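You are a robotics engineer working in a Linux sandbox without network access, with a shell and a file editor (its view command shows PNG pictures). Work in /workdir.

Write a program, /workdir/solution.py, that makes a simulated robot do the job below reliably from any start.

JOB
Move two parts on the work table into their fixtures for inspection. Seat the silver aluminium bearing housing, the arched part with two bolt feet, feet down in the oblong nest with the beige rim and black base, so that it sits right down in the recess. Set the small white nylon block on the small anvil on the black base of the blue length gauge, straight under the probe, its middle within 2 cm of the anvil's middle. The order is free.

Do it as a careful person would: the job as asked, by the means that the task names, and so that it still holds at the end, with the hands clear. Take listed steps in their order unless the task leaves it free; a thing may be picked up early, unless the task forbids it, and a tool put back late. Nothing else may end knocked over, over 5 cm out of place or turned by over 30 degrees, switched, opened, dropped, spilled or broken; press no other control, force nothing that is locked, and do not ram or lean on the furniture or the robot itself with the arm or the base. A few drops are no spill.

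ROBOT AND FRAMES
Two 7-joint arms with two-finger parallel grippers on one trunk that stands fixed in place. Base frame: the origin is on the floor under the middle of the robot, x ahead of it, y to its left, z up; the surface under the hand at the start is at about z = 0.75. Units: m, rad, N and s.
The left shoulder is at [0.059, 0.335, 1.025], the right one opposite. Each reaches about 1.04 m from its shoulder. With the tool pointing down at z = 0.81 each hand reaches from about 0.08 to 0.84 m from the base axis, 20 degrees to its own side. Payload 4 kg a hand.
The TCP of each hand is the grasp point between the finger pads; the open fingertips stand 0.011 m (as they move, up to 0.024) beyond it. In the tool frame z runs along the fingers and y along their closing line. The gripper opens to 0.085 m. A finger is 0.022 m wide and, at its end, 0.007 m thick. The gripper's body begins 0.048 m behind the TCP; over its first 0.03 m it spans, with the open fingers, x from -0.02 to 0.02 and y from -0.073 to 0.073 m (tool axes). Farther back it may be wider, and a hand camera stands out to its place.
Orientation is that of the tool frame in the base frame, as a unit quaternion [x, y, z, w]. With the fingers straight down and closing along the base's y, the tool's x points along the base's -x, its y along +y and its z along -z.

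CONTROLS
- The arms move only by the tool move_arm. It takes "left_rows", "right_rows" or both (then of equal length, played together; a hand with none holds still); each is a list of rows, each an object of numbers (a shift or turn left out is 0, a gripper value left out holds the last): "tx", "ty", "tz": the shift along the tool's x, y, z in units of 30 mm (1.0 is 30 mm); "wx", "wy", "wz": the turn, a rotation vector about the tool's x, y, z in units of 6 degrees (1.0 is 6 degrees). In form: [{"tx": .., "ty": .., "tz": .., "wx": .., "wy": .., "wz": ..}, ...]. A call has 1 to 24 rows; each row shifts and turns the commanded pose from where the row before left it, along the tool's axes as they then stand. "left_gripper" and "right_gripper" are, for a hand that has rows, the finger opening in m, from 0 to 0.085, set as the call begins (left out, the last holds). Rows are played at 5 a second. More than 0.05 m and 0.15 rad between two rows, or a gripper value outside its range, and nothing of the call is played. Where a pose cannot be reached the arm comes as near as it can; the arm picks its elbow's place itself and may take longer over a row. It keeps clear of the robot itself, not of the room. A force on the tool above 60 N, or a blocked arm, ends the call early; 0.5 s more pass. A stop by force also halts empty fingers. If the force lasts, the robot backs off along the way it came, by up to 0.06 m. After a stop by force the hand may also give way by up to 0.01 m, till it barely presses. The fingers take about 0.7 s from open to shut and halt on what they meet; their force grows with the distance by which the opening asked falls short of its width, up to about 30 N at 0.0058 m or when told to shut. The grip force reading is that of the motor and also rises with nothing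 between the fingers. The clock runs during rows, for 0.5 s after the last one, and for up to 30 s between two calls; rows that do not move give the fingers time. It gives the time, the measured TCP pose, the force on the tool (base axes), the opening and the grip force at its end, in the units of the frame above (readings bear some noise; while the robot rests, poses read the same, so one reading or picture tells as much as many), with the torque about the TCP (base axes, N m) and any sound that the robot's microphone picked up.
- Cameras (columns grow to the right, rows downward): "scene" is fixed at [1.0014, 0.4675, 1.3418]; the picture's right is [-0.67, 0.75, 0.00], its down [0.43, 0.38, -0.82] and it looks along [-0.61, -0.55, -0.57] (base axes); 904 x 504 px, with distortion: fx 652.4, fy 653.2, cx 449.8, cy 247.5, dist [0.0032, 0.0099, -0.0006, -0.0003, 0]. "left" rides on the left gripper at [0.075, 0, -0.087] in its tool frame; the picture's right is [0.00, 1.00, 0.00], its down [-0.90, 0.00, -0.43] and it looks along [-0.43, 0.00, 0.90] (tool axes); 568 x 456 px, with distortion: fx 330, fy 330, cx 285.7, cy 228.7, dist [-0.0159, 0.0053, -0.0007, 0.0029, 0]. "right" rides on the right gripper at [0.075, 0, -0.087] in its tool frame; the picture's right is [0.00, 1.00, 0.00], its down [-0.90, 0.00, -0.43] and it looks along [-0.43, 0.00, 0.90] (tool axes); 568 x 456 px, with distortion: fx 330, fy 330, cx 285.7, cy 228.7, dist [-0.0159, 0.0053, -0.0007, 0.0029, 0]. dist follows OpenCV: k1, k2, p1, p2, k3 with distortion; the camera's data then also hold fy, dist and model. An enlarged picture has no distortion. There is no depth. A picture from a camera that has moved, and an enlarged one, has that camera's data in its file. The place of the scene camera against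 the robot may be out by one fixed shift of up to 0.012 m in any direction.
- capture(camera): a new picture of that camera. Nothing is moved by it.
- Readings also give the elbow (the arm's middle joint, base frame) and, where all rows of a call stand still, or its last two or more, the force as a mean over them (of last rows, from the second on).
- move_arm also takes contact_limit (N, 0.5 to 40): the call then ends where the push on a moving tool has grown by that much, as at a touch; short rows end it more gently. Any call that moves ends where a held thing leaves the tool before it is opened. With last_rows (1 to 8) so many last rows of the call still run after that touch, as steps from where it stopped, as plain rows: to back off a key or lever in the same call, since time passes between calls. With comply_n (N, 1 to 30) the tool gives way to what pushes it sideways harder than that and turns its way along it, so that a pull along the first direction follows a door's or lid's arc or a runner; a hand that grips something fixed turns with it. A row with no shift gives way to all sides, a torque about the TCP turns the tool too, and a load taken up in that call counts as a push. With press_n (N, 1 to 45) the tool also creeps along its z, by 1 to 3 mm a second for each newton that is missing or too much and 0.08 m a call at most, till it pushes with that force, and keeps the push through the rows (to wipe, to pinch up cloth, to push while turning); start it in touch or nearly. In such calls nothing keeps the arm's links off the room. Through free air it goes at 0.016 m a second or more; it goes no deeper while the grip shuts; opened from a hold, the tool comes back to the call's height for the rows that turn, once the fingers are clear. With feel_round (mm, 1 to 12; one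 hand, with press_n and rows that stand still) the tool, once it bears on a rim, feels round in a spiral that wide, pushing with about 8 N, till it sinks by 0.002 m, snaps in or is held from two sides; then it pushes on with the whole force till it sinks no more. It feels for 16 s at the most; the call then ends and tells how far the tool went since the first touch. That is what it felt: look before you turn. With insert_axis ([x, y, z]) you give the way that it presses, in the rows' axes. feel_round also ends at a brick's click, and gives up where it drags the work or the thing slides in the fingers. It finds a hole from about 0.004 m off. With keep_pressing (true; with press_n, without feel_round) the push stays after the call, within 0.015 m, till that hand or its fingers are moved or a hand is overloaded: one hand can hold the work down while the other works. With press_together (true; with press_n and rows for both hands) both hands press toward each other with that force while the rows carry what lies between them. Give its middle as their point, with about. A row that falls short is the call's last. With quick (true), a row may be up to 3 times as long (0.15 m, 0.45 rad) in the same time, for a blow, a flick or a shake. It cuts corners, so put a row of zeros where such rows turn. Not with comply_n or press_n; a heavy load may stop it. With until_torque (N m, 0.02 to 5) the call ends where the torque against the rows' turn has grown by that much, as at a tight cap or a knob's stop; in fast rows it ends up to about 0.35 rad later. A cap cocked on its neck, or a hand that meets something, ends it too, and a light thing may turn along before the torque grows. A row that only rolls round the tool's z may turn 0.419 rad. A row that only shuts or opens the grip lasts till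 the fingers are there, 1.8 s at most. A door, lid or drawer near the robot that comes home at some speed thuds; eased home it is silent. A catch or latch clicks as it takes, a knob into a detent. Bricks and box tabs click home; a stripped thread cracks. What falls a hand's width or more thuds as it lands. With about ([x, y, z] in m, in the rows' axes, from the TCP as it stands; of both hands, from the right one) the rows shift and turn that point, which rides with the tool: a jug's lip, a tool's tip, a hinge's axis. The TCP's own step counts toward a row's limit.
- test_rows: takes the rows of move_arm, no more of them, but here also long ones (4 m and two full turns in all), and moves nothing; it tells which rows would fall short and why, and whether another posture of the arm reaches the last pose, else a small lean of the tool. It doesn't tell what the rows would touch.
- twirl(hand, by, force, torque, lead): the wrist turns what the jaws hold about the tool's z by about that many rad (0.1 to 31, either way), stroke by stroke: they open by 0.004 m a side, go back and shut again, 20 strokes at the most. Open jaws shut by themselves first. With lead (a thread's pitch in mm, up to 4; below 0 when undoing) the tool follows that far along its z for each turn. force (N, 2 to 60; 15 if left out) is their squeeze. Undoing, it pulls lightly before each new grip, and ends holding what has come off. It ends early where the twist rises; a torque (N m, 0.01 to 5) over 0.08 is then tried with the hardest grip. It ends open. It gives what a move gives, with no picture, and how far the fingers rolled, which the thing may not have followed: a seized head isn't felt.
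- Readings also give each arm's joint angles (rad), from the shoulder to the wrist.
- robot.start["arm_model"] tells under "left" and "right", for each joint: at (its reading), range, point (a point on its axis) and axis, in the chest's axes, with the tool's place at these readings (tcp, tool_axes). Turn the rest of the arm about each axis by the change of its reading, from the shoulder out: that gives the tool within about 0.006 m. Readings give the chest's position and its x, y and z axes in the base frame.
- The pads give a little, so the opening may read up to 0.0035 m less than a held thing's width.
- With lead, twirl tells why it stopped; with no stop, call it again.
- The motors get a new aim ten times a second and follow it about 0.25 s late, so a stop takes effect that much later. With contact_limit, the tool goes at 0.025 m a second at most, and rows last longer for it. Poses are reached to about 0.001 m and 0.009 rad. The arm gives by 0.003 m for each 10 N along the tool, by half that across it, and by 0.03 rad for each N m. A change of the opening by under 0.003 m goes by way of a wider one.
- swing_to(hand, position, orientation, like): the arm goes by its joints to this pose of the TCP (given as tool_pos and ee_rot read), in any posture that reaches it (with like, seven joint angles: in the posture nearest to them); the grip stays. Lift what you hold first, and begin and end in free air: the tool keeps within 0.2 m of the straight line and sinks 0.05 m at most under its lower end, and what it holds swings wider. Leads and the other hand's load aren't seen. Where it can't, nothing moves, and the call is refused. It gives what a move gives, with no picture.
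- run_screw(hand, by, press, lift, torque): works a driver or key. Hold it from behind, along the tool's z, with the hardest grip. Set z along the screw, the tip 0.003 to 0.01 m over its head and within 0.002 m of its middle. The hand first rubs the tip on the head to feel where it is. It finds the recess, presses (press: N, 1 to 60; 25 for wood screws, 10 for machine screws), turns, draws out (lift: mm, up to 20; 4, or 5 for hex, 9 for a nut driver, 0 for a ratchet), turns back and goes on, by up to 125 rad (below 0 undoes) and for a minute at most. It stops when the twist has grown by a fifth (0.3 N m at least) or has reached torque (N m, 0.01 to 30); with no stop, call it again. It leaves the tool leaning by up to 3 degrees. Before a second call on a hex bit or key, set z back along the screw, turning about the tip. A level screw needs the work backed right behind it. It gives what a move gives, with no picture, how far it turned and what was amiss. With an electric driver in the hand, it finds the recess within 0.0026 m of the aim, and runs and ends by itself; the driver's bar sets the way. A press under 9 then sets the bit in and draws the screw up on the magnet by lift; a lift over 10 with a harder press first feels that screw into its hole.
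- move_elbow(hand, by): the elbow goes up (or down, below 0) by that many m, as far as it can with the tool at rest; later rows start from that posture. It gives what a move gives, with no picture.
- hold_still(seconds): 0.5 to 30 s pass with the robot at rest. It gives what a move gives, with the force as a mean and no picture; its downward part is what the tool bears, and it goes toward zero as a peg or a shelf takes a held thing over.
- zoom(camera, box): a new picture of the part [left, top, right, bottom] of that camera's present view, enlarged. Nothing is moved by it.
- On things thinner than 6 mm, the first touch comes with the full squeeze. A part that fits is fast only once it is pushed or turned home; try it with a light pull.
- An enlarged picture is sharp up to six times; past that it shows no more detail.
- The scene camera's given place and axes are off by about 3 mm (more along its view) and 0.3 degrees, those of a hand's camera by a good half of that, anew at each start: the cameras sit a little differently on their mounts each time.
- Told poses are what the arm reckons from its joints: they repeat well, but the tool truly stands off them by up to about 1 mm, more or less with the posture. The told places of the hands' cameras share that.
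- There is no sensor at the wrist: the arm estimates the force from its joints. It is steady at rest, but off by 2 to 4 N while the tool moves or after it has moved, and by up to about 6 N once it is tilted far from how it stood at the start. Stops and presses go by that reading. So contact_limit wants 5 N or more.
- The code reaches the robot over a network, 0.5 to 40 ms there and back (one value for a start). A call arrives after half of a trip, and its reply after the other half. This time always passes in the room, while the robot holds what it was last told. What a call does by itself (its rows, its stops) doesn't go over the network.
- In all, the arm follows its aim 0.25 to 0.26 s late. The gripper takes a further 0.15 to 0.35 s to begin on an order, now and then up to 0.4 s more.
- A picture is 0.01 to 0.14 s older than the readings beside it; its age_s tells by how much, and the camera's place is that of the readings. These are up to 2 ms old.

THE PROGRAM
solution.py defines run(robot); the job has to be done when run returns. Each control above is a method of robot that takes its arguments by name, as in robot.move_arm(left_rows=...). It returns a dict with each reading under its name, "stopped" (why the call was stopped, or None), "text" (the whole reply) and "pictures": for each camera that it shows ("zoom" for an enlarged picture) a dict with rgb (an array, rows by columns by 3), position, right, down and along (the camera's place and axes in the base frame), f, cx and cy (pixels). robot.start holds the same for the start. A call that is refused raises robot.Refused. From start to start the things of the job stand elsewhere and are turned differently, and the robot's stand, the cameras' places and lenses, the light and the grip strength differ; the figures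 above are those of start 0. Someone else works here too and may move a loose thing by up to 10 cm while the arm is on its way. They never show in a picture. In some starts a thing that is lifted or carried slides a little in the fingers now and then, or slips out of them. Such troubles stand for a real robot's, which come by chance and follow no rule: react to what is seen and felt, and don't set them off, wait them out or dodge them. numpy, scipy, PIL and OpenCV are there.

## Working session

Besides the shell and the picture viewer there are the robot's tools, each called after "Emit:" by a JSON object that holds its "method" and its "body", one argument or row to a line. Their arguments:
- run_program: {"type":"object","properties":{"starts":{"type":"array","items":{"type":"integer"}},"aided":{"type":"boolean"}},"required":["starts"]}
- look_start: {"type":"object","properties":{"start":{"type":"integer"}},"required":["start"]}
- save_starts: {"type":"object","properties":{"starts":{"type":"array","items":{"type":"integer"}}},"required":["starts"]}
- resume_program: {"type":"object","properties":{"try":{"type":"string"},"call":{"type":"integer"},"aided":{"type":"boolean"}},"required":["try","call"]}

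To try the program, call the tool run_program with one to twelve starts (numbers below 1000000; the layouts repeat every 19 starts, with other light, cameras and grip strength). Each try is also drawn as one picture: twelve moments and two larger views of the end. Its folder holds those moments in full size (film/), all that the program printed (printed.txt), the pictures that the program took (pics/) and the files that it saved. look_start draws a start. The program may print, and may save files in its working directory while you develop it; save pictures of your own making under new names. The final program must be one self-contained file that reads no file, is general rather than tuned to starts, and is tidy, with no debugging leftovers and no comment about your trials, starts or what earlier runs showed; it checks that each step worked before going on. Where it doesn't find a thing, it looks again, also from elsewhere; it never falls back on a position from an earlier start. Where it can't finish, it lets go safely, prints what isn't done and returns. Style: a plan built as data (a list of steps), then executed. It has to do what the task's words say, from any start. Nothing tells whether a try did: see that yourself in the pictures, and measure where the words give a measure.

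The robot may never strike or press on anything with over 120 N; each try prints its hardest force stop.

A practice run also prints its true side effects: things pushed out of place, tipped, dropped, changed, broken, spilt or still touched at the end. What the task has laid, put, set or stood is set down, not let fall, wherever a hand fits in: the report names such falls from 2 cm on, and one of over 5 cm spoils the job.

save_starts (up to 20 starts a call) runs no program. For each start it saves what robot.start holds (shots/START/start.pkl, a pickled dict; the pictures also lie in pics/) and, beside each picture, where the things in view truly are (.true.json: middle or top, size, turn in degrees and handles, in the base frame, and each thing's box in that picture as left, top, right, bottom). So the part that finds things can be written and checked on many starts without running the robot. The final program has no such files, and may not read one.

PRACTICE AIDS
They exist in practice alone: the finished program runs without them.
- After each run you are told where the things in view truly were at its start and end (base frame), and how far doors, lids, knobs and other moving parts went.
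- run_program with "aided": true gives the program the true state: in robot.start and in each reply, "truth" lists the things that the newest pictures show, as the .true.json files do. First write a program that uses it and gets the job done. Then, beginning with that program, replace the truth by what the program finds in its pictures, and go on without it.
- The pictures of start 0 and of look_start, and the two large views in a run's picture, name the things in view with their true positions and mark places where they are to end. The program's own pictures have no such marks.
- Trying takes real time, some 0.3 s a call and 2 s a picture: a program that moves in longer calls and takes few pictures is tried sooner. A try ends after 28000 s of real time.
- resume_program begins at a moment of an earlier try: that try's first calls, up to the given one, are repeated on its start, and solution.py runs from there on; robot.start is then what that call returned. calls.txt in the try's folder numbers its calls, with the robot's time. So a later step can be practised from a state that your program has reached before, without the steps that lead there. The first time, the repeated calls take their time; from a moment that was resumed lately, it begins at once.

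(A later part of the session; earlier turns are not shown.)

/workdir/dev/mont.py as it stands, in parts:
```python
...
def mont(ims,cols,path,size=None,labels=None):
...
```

View /workdir/dev/a.png

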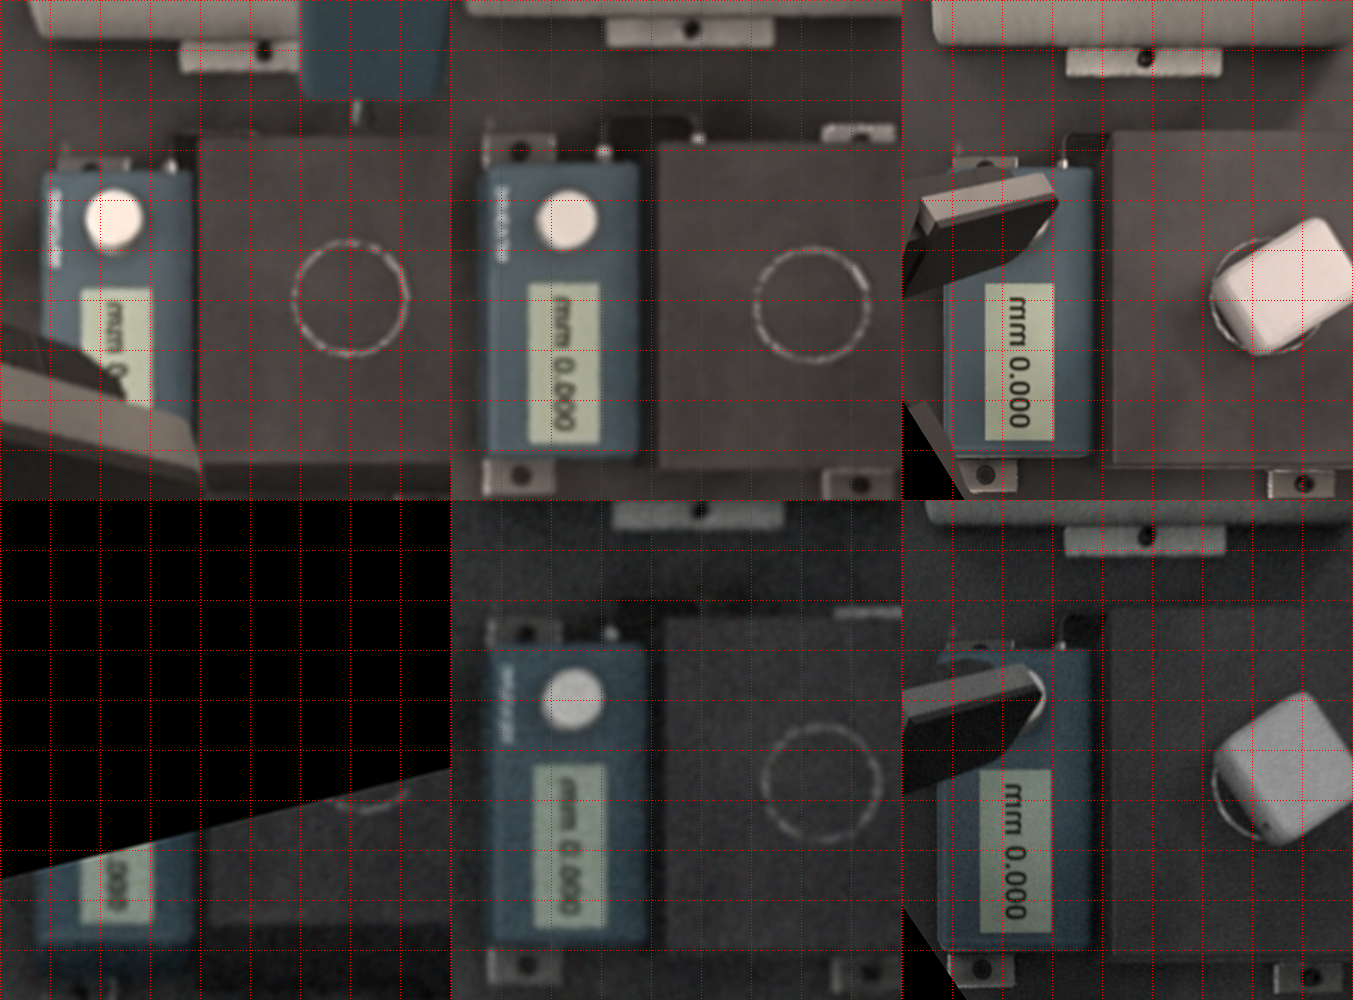

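```bash
cd /workdir; ls; ls dev runs shots/0 shots/0/pics; cat dev/core0.py
```

```text
dev
pics
runs
shots
solution.py
start0
dev:
a.png
b.png
c.png
core0.py
dims.py
geo.py
mont.py
sc0.png
sc1.png
sc2.png
sc3.png
sc4.png
tr.py

runs:
002_start0
003_start0
003_start16
003_start3
004_start1
004_start11
004_start14
004_start15
004_start17
004_start18
004_start2
004_start5
004_start6
004_start9

shots/0:
pics
start.pkl

shots/0/pics:
000_left.json
000_left.png
000_left.true.json
000_right.json
000_right.png
000_right.true.json
000_scene.json
000_scene.png
000_scene.true.json
import numpy as np, pickle, cv2
from itertools import product
from scipy.spatial.transform import Rotation
TABLE=0.75; DEG=np.pi/180; UP=np.array([0,0,1.])
np.set_printoptions(precision=4,suppress=True,linewidth=200)
def wrap(a,period=2*np.pi): return (a+period/2)%period-period/2
def spin(yaw): return Rotation.from_euler('z',yaw).as_matrix()
def heading(a): return np.array([np.cos(a),np.sin(a),0.])
def tool_axes(pose):
    a,t=pose[3:5]; h=heading(a)
    x=h*np.cos(t)+UP*np.sin(t); z=h*np.sin(t)-UP*np.cos(t)
    return np.column_stack([x,[h[1],-h[0],0],z])
def shifted(pose,d): return np.r_[pose[:3]+d,pose[3:]]
def tip(w): return np.sqrt(0.057**2-(w/2-0.005)**2)-0.0325
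def skin(lo,hi,step=0.01):
    axes=[np.linspace(a,b,int(np.ceil(abs(b-a)/step))+1) for a,b in zip(lo,hi)]
    g=np.stack(np.meshgrid(*axes,indexing='ij'),-1).reshape(-1,3)
    return g[(np.isclose(g,lo)|np.isclose(g,hi)).any(1)]
def tube(r,z0,z1):
    return np.array([(r*np.cos(a),r*np.sin(a),z) for a in np.arange(16)*np.pi/8 for z in np.arange(z0,z1+1e-6,0.02)])
def hand_points(w):
    t=tip(w); parts=[skin((-.02,-.075,-.1),(.02,.075,-.048)),skin((-.054,-.018,-.12),(-.03,.018,-.084)),
      skin((-.013,-.022,-.012),(.013,.022,.012))@Rotation.from_euler('y',-25.5*DEG).as_matrix().T+(.081,0,-.099),skin((.04,-.046,-.168),(.076,.046,-.14)),tube(.038,-.24,-.1),tube(.052,-.36,-.26)]
    for s in (1,-1):
        parts+=[skin((-.011,s*w/2,t-.038),(.011,s*(w/2+.013),t)),skin((-.019,s*w/2,-.048),(.019,s*(w/2+.034),t-.04))]
    return np.vstack(parts)
def gap(points,boxes):
    best=1.
    for c,half,yaw in boxes:
        q=np.abs((points-c)@spin(yaw))-half
        best=min(best,(np.linalg.norm(np.maximum(q,0),axis=1)+np.minimum(q.max(1),0)).min())
    return best
def placed(spec,xy,yaw):
    return [(np.r_[xy[:2],TABLE]+spin(yaw)@(np.add(lo,hi)/2),np.subtract(hi,lo)/2,yaw) for lo,hi in spec]
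GAUGE=[((-.05,-.07,0),(.13,.07,.035)),((-.115,-.06,0),(-.05,.06,.031)),((.085,-.015,0),(.13,.015,.335)),((-.017,-.02,.175),(.017,.02,.34)),((-.004,-.004,.143),(.004,.004,.175)),((0,-.025,.235),(.125,.025,.32)),((-.12,-.45,0),(.05,-.105,.09))]
NEST=[((-.07,-.04,0),(.07,.04,.014)),((-.061,-.034,0),(.061,.034,.022))]
HOUSING=[((-.045,-.018,0),(.045,.018,.012)),((-.025,-.018,0),(.025,.018,.05))]
BLOCK=[((-.017,-.021,0),(.017,.021,.016))]
class Arm:
    def __init__(s,robot,side):
        s.robot=robot;s.side=side;s.r=robot.start
        m=robot.start['arm_model'][side]
        s.shoulder=np.add(robot.start['chest position'],m['point'][1])
        s.az=np.pi*np.sign(m['at'][6]*m['axis'][6][2])
    def read(s,k): return np.array(s.r[f'{s.side}_{k}'])
    @property
    def R(s): return Rotation.from_quat(s.read('ee_rot')).as_matrix()
    @property
    def pose(s):
        R=s.R; a=np.arctan2(R[0,1],-R[1,1])
        return np.r_[s.read('tool_pos'),s.az+wrap(a-s.az),np.arctan2(R[2,0],-R[2,2])]
    def stretch(s,pose): return np.linalg.norm(pose[:3]-0.3095*tool_axes(pose)[:,2]-s.shoulder)
    def radial(s,p): return np.arctan2(p[1]-s.shoulder[1],p[0]-s.shoulder[0])
    def go(s,*goals,step=0.035,turn=0.13,tag='',**kw):
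        last=s.pose; p,R=last[:3],s.R; rows=[]
        for g in goals:
            g=np.array(g,float); d=g-last
            n=int(np.ceil(max(np.linalg.norm(d[:3])/step,np.linalg.norm(d[3:])/turn,1e-6)))
            for i in range(1,n+1):
                q=last+d*i/n; Q=tool_axes(q)
                rows.append(dict(zip(('tx','ty','tz','wx','wy','wz'),map(float,np.r_[R.T@(q[:3]-p)/.03,Rotation.from_matrix(R.T@Q).as_rotvec()/(6*DEG)]))))
                p,R=q[:3],Q
            last=g
        rows.append({})
        if 'grip' in kw: kw[s.side+'_gripper']=kw.pop('grip')
        for k in range(0,len(rows),24):
            s.r=s.robot.move_arm(**{s.side+'_rows':rows[k:k+24]},**kw)
            if s.r['stopped']: break
        s.az=last[3]
        e=s.pose-last
        s.say(f'{tag} -> {np.round(last[:3],3)} {np.round(last[3:]/DEG)} err {np.round(e[:3]*1000,1)} {np.round(e[3:]/DEG,1)}')
        return not s.r['stopped']
    def say(s,t):
        extra={k:v for k,v in s.r.items() if not k.startswith(('left','right','chest')) and k not in('text','time','truth','pictures') and v is not None}
        print(s.r['time'],s.side[0],t,'q',np.round(s.read('joint angles'),1),'el',s.read('elbow')[2],'F',s.read('wrist_force'),'w',s.read('opening'),extra or '')
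    def grip(s,w):
        s.r=s.robot.move_arm(**{s.side+'_rows':[{}]*3,s.side+'_gripper':w}); s.say(f'grip {w} f={s.read("grip_force")}')
def run(robot):
    L,Rr=Arm(robot,'left'),Arm(robot,'right'); P=[]; T={}
    def note(r):
        for t in r.get('truth',[]):
            if 'spigot' in t['name'] and t['centre'][2]>.775: continue
            T[t['name']+('_top' if 'top' in t else '')]=t
    note(robot.start)
    def look(tag,box=None,cam='left'):
        r=robot.zoom(camera=cam,box=box) if box else robot.capture(camera=cam); note(r)
        P.append(dict(tag=tag,pic=r['pictures']['zoom' if box else cam],truth=dict(T),pos=L.pose[:3],R=L.R,w=float(L.read('opening'))))
    def tp(n):
        note(L.r); t=T[n]; return np.array(t.get('centre',t.get('top'))),t['yaw']*DEG
    def show(n): note(L.r); print('   TRUE',n,T[n]['centre'],T[n]['yaw'],T[n]['tilt'],'rel',np.round((np.array(T[n]['centre'])-L.pose[:3])@spin(L.pose[3])*1000,1))
    B,H='white nylon block','aluminium bearing housing'
    def boxes(skip):
        b=placed(GAUGE,tp('gauge anvil_top')[0],0)+placed(NEST,*tp('housing nest_top'))
        b+=placed([((.1,.36,0),(.39,.73,.025))],tp('housing nest_top')[0],0)
        for n in ('rusty spigot','steel spigot'):
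            if n in T: b+=placed([((-.02,-.02,0),(.02,.02,.03))],*tp(n))
        if skip!=H: b+=placed(HOUSING,*tp(H))
        if skip!=B: b+=placed(BLOCK,*tp(B))
        return b
    def clear(pose,w,b): return gap(hand_points(w)@tool_axes(pose).T+pose[:3],b)
    try:
        Rr.go(shifted(Rr.pose,(-.05,0,.03)),[.33,-.45,1.08,Rr.pose[3]-.5,0],tag='park')
        L.go(np.r_[L.pose[:2],1.13,L.pose[3:]],[.56,.24,1.15,-10*DEG,30*DEG],tag='s1'); look('s1')
        L.go([.72,.06,1.15,-15*DEG,35*DEG],tag='s2'); look('s2')
        L.go([.5,-.12,1.15,-30*DEG,30*DEG],tag='s3'); look('s3')
        L.go([.55,.1,1.1,-20*DEG,30*DEG],tag='back')
        A=tp('gauge anvil_top')[0]
        for rep in range(9):
            c,yaw=tp(B); b=boxes(B); opts=[]
            for tilt,k,skew,sh in product((60,45,30,15),range(4),(0,8,-8,16,-16),(0,-.006,.006)):
                a=wrap(yaw+k*np.pi/2+skew*DEG); t=tilt*DEG
                g=np.r_[np.r_[c[:2],c[2]-.008]+heading(a)*(sh-.0115*np.sin(t))+UP*(.0235*np.cos(t)+.011*np.sin(t)+.003),a,t]
                off=abs(wrap(a-L.radial(c)))
                if L.stretch(g)>.722 or off>80*DEG: continue
                opts.append((abs(skew)/8+abs(sh)*150+(tilt<60)*6+off+tilt/100,tuple(g),.042 if k%2==0 else .034))
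            for cost,g,wd in sorted(opts):
                g=np.array(g)
                if clear(g,wd+.022,b)>.005 and clear(shifted(g,UP*.06),wd+.022,b)>.005: break
            else: print('no grasp'); break
            print('grasp',cost,g,wd,L.stretch(g))
            L.go(shifted(g,UP*.1),tag='hover'); look('b1'); show(B)
            L.go(shifted(g,UP*.04),tag='hover2',grip=wd+.022); look('b2'); show(B)
            if np.linalg.norm(tp(B)[0]-c)>.003: L.go(shifted(g,UP*.1)); continue
            L.go(g,tag='down',contact_limit=10); L.grip(0.); look('b3'); show(B)
            lift=shifted(g,UP*(.045-(c[2]-.758)))
            if not L.go(lift,step=.015,tag='lift') or L.read('opening')<.028: L.grip(.085); look('lost'); continue
            show(B)
            off=(tp(B)[0]-L.pose[:3])@spin(g[3])
            if g[4]<58*DEG:
                S=np.array([A[0]+.07,A[1]+.24,.758]); a=L.radial(S); pl=np.r_[S-spin(a)@off,a,g[4]]
                L.go(shifted(pl,UP*.045),step=.025,tag='stage'); L.go(shifted(pl,-UP*.001),contact_limit=6,tag='set'); L.grip(wd+.02); show(B); L.go(shifted(pl,UP*.1),tag='up'); look('b_st'); continue
            a=L.radial(A)+5*DEG; pl=np.r_[A+UP*.008-spin(a)@off,a,g[4]]
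            print('place clear',[round(clear(np.r_[A+UP*(.008+dz)-spin(a)@off,a,g[4]],wd,b[1:]),4) for dz in (0,.01,.02)],L.stretch(pl))
            pre=shifted(pl,UP*.012+np.array([0,.11,0]))
            if not L.go(pre,step=.025,tag='pre'): L.grip(.085); L.go(shifted(L.pose,UP*.08)); look('lost'); continue
            look('b4'); show(B)
            L.go(shifted(pl,UP*.012),contact_limit=10,tag='in'); look('b5'); show(B)
            L.go(shifted(pl,-UP*.001),contact_limit=6,step=.003,tag='set'); show(B); L.grip(wd+.02); show(B)
            L.go(shifted(pl,UP*.02-heading(a)*.04),step=.015,tag='out'); L.go(shifted(pl,UP*.05-heading(a)*.09),grip=.085,tag='out'); look('b6'); show(B)
            L.go(shifted(pl,UP*.15-heading(a)*.2),tag='out')
            break
        N,ny=tp('housing nest_top')
        for rep in range(9):
            c,yaw=tp(H); b=boxes(H); opts=[]
            for tilt,k,depth in product((20,30,40),range(2),(.02,.033)):
                a=L.radial(c)+wrap(yaw+k*np.pi-L.radial(c)); t=tilt*DEG
                off=np.array([.006*np.sin(t),0,-(depth+.0235*np.cos(t)+.011*np.sin(t))])
                g=np.r_[np.r_[c[:2],TABLE]-spin(a)@off,a,t]; pl=np.r_[N-spin(ny)@off,ny,t]
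                if max(L.stretch(g),L.stretch(shifted(pl,UP*.05)))>.722 or clear(g,.058,b)<.004: continue
                opts.append((tilt/10+abs(a-L.radial(c))+depth*100,tuple(g),tuple(pl)))
            cost,g,pl=min(opts); g=np.array(g); pl=np.array(pl); print('grasp',g,L.stretch(g),L.stretch(pl))
            L.go(shifted(g,UP*.11),tag='hover'); look('h1'); show(H)
            L.go(shifted(g,UP*.05),tag='hover2',grip=.058); look('h2',[143,150,428,379]); show(H)
            if np.linalg.norm(tp(H)[0]-c)>.003: L.go(shifted(g,UP*.1)); continue
            L.go(g,tag='down',contact_limit=10); L.grip(0.); look('h3',[143,150,428,379]); show(H)
            if not L.go(shifted(g,UP*.04),step=.015,tag='lift') or L.read('opening')<.028: L.grip(.085); L.go(shifted(L.pose,UP*.08)); look('lost'); continue
            look('h4',[143,150,428,379]); show(H)
            if not L.go(shifted(pl,UP*.028),step=.025,tag='carry'): L.grip(.085); L.go(shifted(L.pose,UP*.08)); look('lost'); continue
            look('h5',[143,150,428,379]); show(H)
            L.go(shifted(pl,UP*.015),step=.004,tag='low'); show(H)
            for i in range(2):
                e=N-tp(H)[0]; e[2]=0; L.go(np.r_[L.pose[:3]+e,pl[3:]],tag='fix'); show(H)
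            look('h6',[143,150,428,379])
            L.go(shifted(L.pose,-UP*.017),step=.002,contact_limit=8,tag='insert'); show(H); look('h7',[143,150,428,379])
            L.grip(.058); show(H); L.go(shifted(pl,UP*.06+np.array([0,.02,0])),tag='up'); L.grip(.085); look('h8',[143,120,428,349]); show(H)
            break
    finally:
        pickle.dump(P,open('P.pkl','wb'))
        print(('.'*60+'\n')*6)
```

```bash
cd /workdir; cat dev/tr.py dev/mont.py dev/geo.py; cat shots/0/pics/000_left.true.json | head -80; nproc; free -g; python3 -c "import cv2,scipy,numpy;print(cv2.__version__,scipy.__version__,numpy.__version__)"
```

```text
import json,pickle,glob
def truth(i):
    d={}
    for c in ('scene','left','right'):
        for t in json.load(open(f'/workdir/shots/{i}/pics/000_{c}.true.json'))['things']:
            k=t['name']+('_top' if 'top' in t else '')
            d.setdefault(k,dict(t,cams=[]))['cams'].append(c[0])
    return d
if __name__=='__main__':
  for i in range(19):
    d=truth(i); s=pickle.load(open(f'shots/{i}/start.pkl','rb'))
    print(i,'L',s['left_tool_pos'],'R',s['right_tool_pos'],'cam',s['pictures']['scene']['position'], s['chest position'])
    for k in ('aluminium bearing housing','housing nest_top','white nylon block','gauge anvil_top'):
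        t=d.get(k)
        print('   ',k[:14],None if t is None else (t.get('centre',t.get('top')),t['size'],t['yaw'],t.get('tilt'),''.join(t['cams'])))
    print('   ',[(k,t['centre'][:2]) for k,t in d.items() if 'centre' in t and 'moves' not in t and not any(w in k for w in ('housing','nylon'))])
import cv2,numpy as np
def mont(ims,cols,path,size=None,labels=None):
    h=max(i.shape[0] for i in ims); w=max(i.shape[1] for i in ims)
    out=np.zeros((h*((len(ims)+cols-1)//cols),w*cols,3),np.uint8)
    for k,i in enumerate(ims):
        if i.ndim==2: i=np.dstack([i]*3)
        out[k//cols*h:k//cols*h+i.shape[0],k%cols*w:k%cols*w+i.shape[1]]=i
        if labels: cv2.putText(out,str(labels[k]),(k%cols*w+4,k//cols*h+18),0,0.6,(0,255,0),2)
    if size: out=cv2.resize(out,None,fx=size,fy=size,interpolation=cv2.INTER_AREA if size<1 else cv2.INTER_CUBIC)
    cv2.imwrite(path,out[:,:,::-1])
import numpy as np,cv2
def ray(p,u,v):
    x=(u-p['cx'])/p['f']; y=(v-p['cy'])/p.get('fy',p['f'])
    if 'dist' in p:
        x,y=cv2.undistortPoints(np.array([[[x,y]]]),np.eye(3),np.array(p['dist'],float))[0,0]
    return p['position'],p['right']*x+p['down']*y+p['along']
def hit(p,u,v,ax,val):
    o,d=ray(p,u,v); return o+d*(val-o[ax])/d[ax]
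def tri(*obs):
    A=np.zeros((3,3));b=np.zeros(3)
    for p,u,v in obs:
        o,d=ray(p,u,v);d=d/np.linalg.norm(d);M=np.eye(3)-np.outer(d,d);A+=M;b+=M@o
    return np.linalg.solve(A,b)
{"time_s": 0.0, "things": [{"name": "aluminium bearing housing", "centre": [0.618, 0.243, 0.775], "size": [0.09, 0.036, 0.05], "yaw": 93.0, "tilt": 0, "foot_top_z": [0.75, 0.8], "box": [316, 252, 379, 294]}, {"name": "housing nest", "top": [0.58, -0.12, 0.762], "size": [0.091, 0.037], "yaw": -90.0}, {"name": "housing nest", "centre": [0.58, -0.12, 0.761], "size": [0.14, 0.08, 0.022], "yaw": -90.0, "tilt": 0, "foot_top_z": [0.75, 0.772], "box": [37, 216, 150, 268]}, {"name": "white nylon block", "centre": [0.643, -0.165, 0.758], "size": [0.034, 0.042, 0.016], "yaw": -94.0, "tilt": 0, "foot_top_z": [0.75, 0.766], "box": [61, 268, 91, 293]}, {"name": "gauge anvil", "top": [0.65, -0.285, 0.785], "size": [0.032, 0.032], "yaw": -90.0}, {"name": "gauge probe", "centre": [0.65, -0.285, 0.975], "moves": "slides", "axis": [0.0, 0.0, -1.0], "now": 0.0, "shut_open": [0.0, 0.11]}, {"name": "white measure button", "centre": [0.556, -0.32, 0.776], "handles": [[0.556, -0.32, 0.781]], "moves": "slides", "axis": [0.0, 0.0, -1.0], "now": -0.0, "shut_open": [0.0, 0.004]}, {"name": "green wheel button", "centre": [0.565, -0.445, 0.814], "handles": [[0.565, -0.445, 0.819]], "moves": "slides", "axis": [0.0, 0.0, -1.0], "now": -0.0, "shut_open": [0.0, 0.004]}, {"name": "red stop button", "centre": [0.565, -0.5, 0.814], "handles": [[0.565, -0.5, 0.819]], "moves": "slides", "axis": [0.0, 0.0, -1.0], "now": -0.0, "shut_open": [0.0, 0.004]}, {"name": "rusty spigot", "centre": [0.532, 0.25, 0.765], "size": [0.04, 0.04, 0.03], "yaw": -90.0, "tilt": 0, "foot_top_z": [0.75, 0.78], "box": [342, 197, 372, 229]}, {"name":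 "steel spigot", "centre": [0.522, 0.04, 0.765], "size": [0.04, 0.04, 0.03], "yaw": -90.0, "tilt": 0, "foot_top_z": [0.75, 0.78], "box": [186, 189, 218, 222]}, {"name": "blue cycle button", "centre": [0.565, -0.555, 0.814], "handles": [[0.565, -0.555, 0.819]], "moves": "slides", "axis": [0.0, 0.0, -1.0], "now": -0.0, "shut_open": [0.0, 0.004]}, {"name": "yellow reset button", "centre": [0.624, -0.555, 0.814], "handles": [[0.624, -0.555, 0.819]], "moves": "slides", "axis": [0.0, 0.0, -1.0], "now": -0.0, "shut_open": [0.0, 0.004]}, {"name": "hatch switch", "centre": [0.565, -0.625, 0.822], "handles": [[0.565, -0.625, 0.828]], "moves": "turns", "axis": [0.0, 0.0, -1.0], "pivot": [0.565, -0.625, 0.81], "now": 0.0, "shut_open": [0.0, 90.0]}]}2
               total        used        free      shared  buff/cache   available
Mem:               3           0           3           0           0           3
Swap:              0           0           0
4.12.0 1.16.1 2.3.5
```

```bash
cd /workdir; cat > dev/v1.py <<'E'
import sys,pickle; sys.path.insert(0,'dev')
from mont import mont
ims=[];lab=[]
for r in ('004_start1','004_start9','004_start14'):
    P=pickle.load(open(f'runs/{r}/P.pkl','rb'))
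    for p in P:
        if p['tag'] in('s1','s2','s3'): ims.append(p['pic']['rgb']);lab.append(r+p['tag'])
mont(ims,3,'dev/a.png',None,lab)
P=pickle.load(open(f'runs/004_start14/P.pkl','rb'))
mont([p['pic']['rgb'] for p in P[3:]],4,'dev/b.png',0.75,[p['tag'] for p in P[3:]])
print([(p['tag'],p['pic']['rgb'].shape) for p in P]); print({k:v for k,v in P[0]['pic'].items() if k!='rgb'});print({k:v for k,v in P[-1]['pic'].items() if k!='rgb'})
E
python3 dev/v1.py
```

```text
[('s1', (456, 568, 3)), ('s2', (456, 568, 3)), ('s3', (456, 568, 3)), ('b1', (456, 568, 3)), ('b2', (456, 568, 3)), ('b3', (456, 568, 3)), ('b_st', (456, 568, 3)), ('b1', (456, 568, 3)), ('b2', (456, 568, 3)), ('b3', (456, 568, 3)), ('b4', (456, 568, 3)), ('b5', (456, 568, 3)), ('b6', (456, 568, 3)), ('h1', (456, 568, 3)), ('h2', (453, 568, 3)), ('h3', (453, 568, 3)), ('h4', (453, 568, 3)), ('h5', (453, 568, 3)), ('h6', (453, 568, 3)), ('h7', (453, 568, 3)), ('h8', (453, 568, 3))]
{'position': array([0.5817, 0.2361, 1.2624]), 'right': array([-0.1732, -0.9849,  0.0035]), 'down': array([-0.9818,  0.1724, -0.0796]), 'along': array([ 0.0777, -0.0172, -0.9969]), 'f': 330.0, 'cx': 285.7, 'cy': 228.7, 'fy': 330.0, 'dist': array([-0.0159,  0.0053, -0.0007,  0.0029,  0.    ]), 'model': 'radial', 'age_s': 0.1}
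{'position': array([ 0.6811, -0.0896,  0.9728]), 'right': array([-1.    ,  0.0013,  0.0029]), 'down': array([0.0016, 0.9955, 0.095 ]), 'along': array([-0.0028,  0.0951, -0.9955]), 'f': 648.3, 'cx': 285.7, 'cy': 214.7, 'age_s': 0.11}
```

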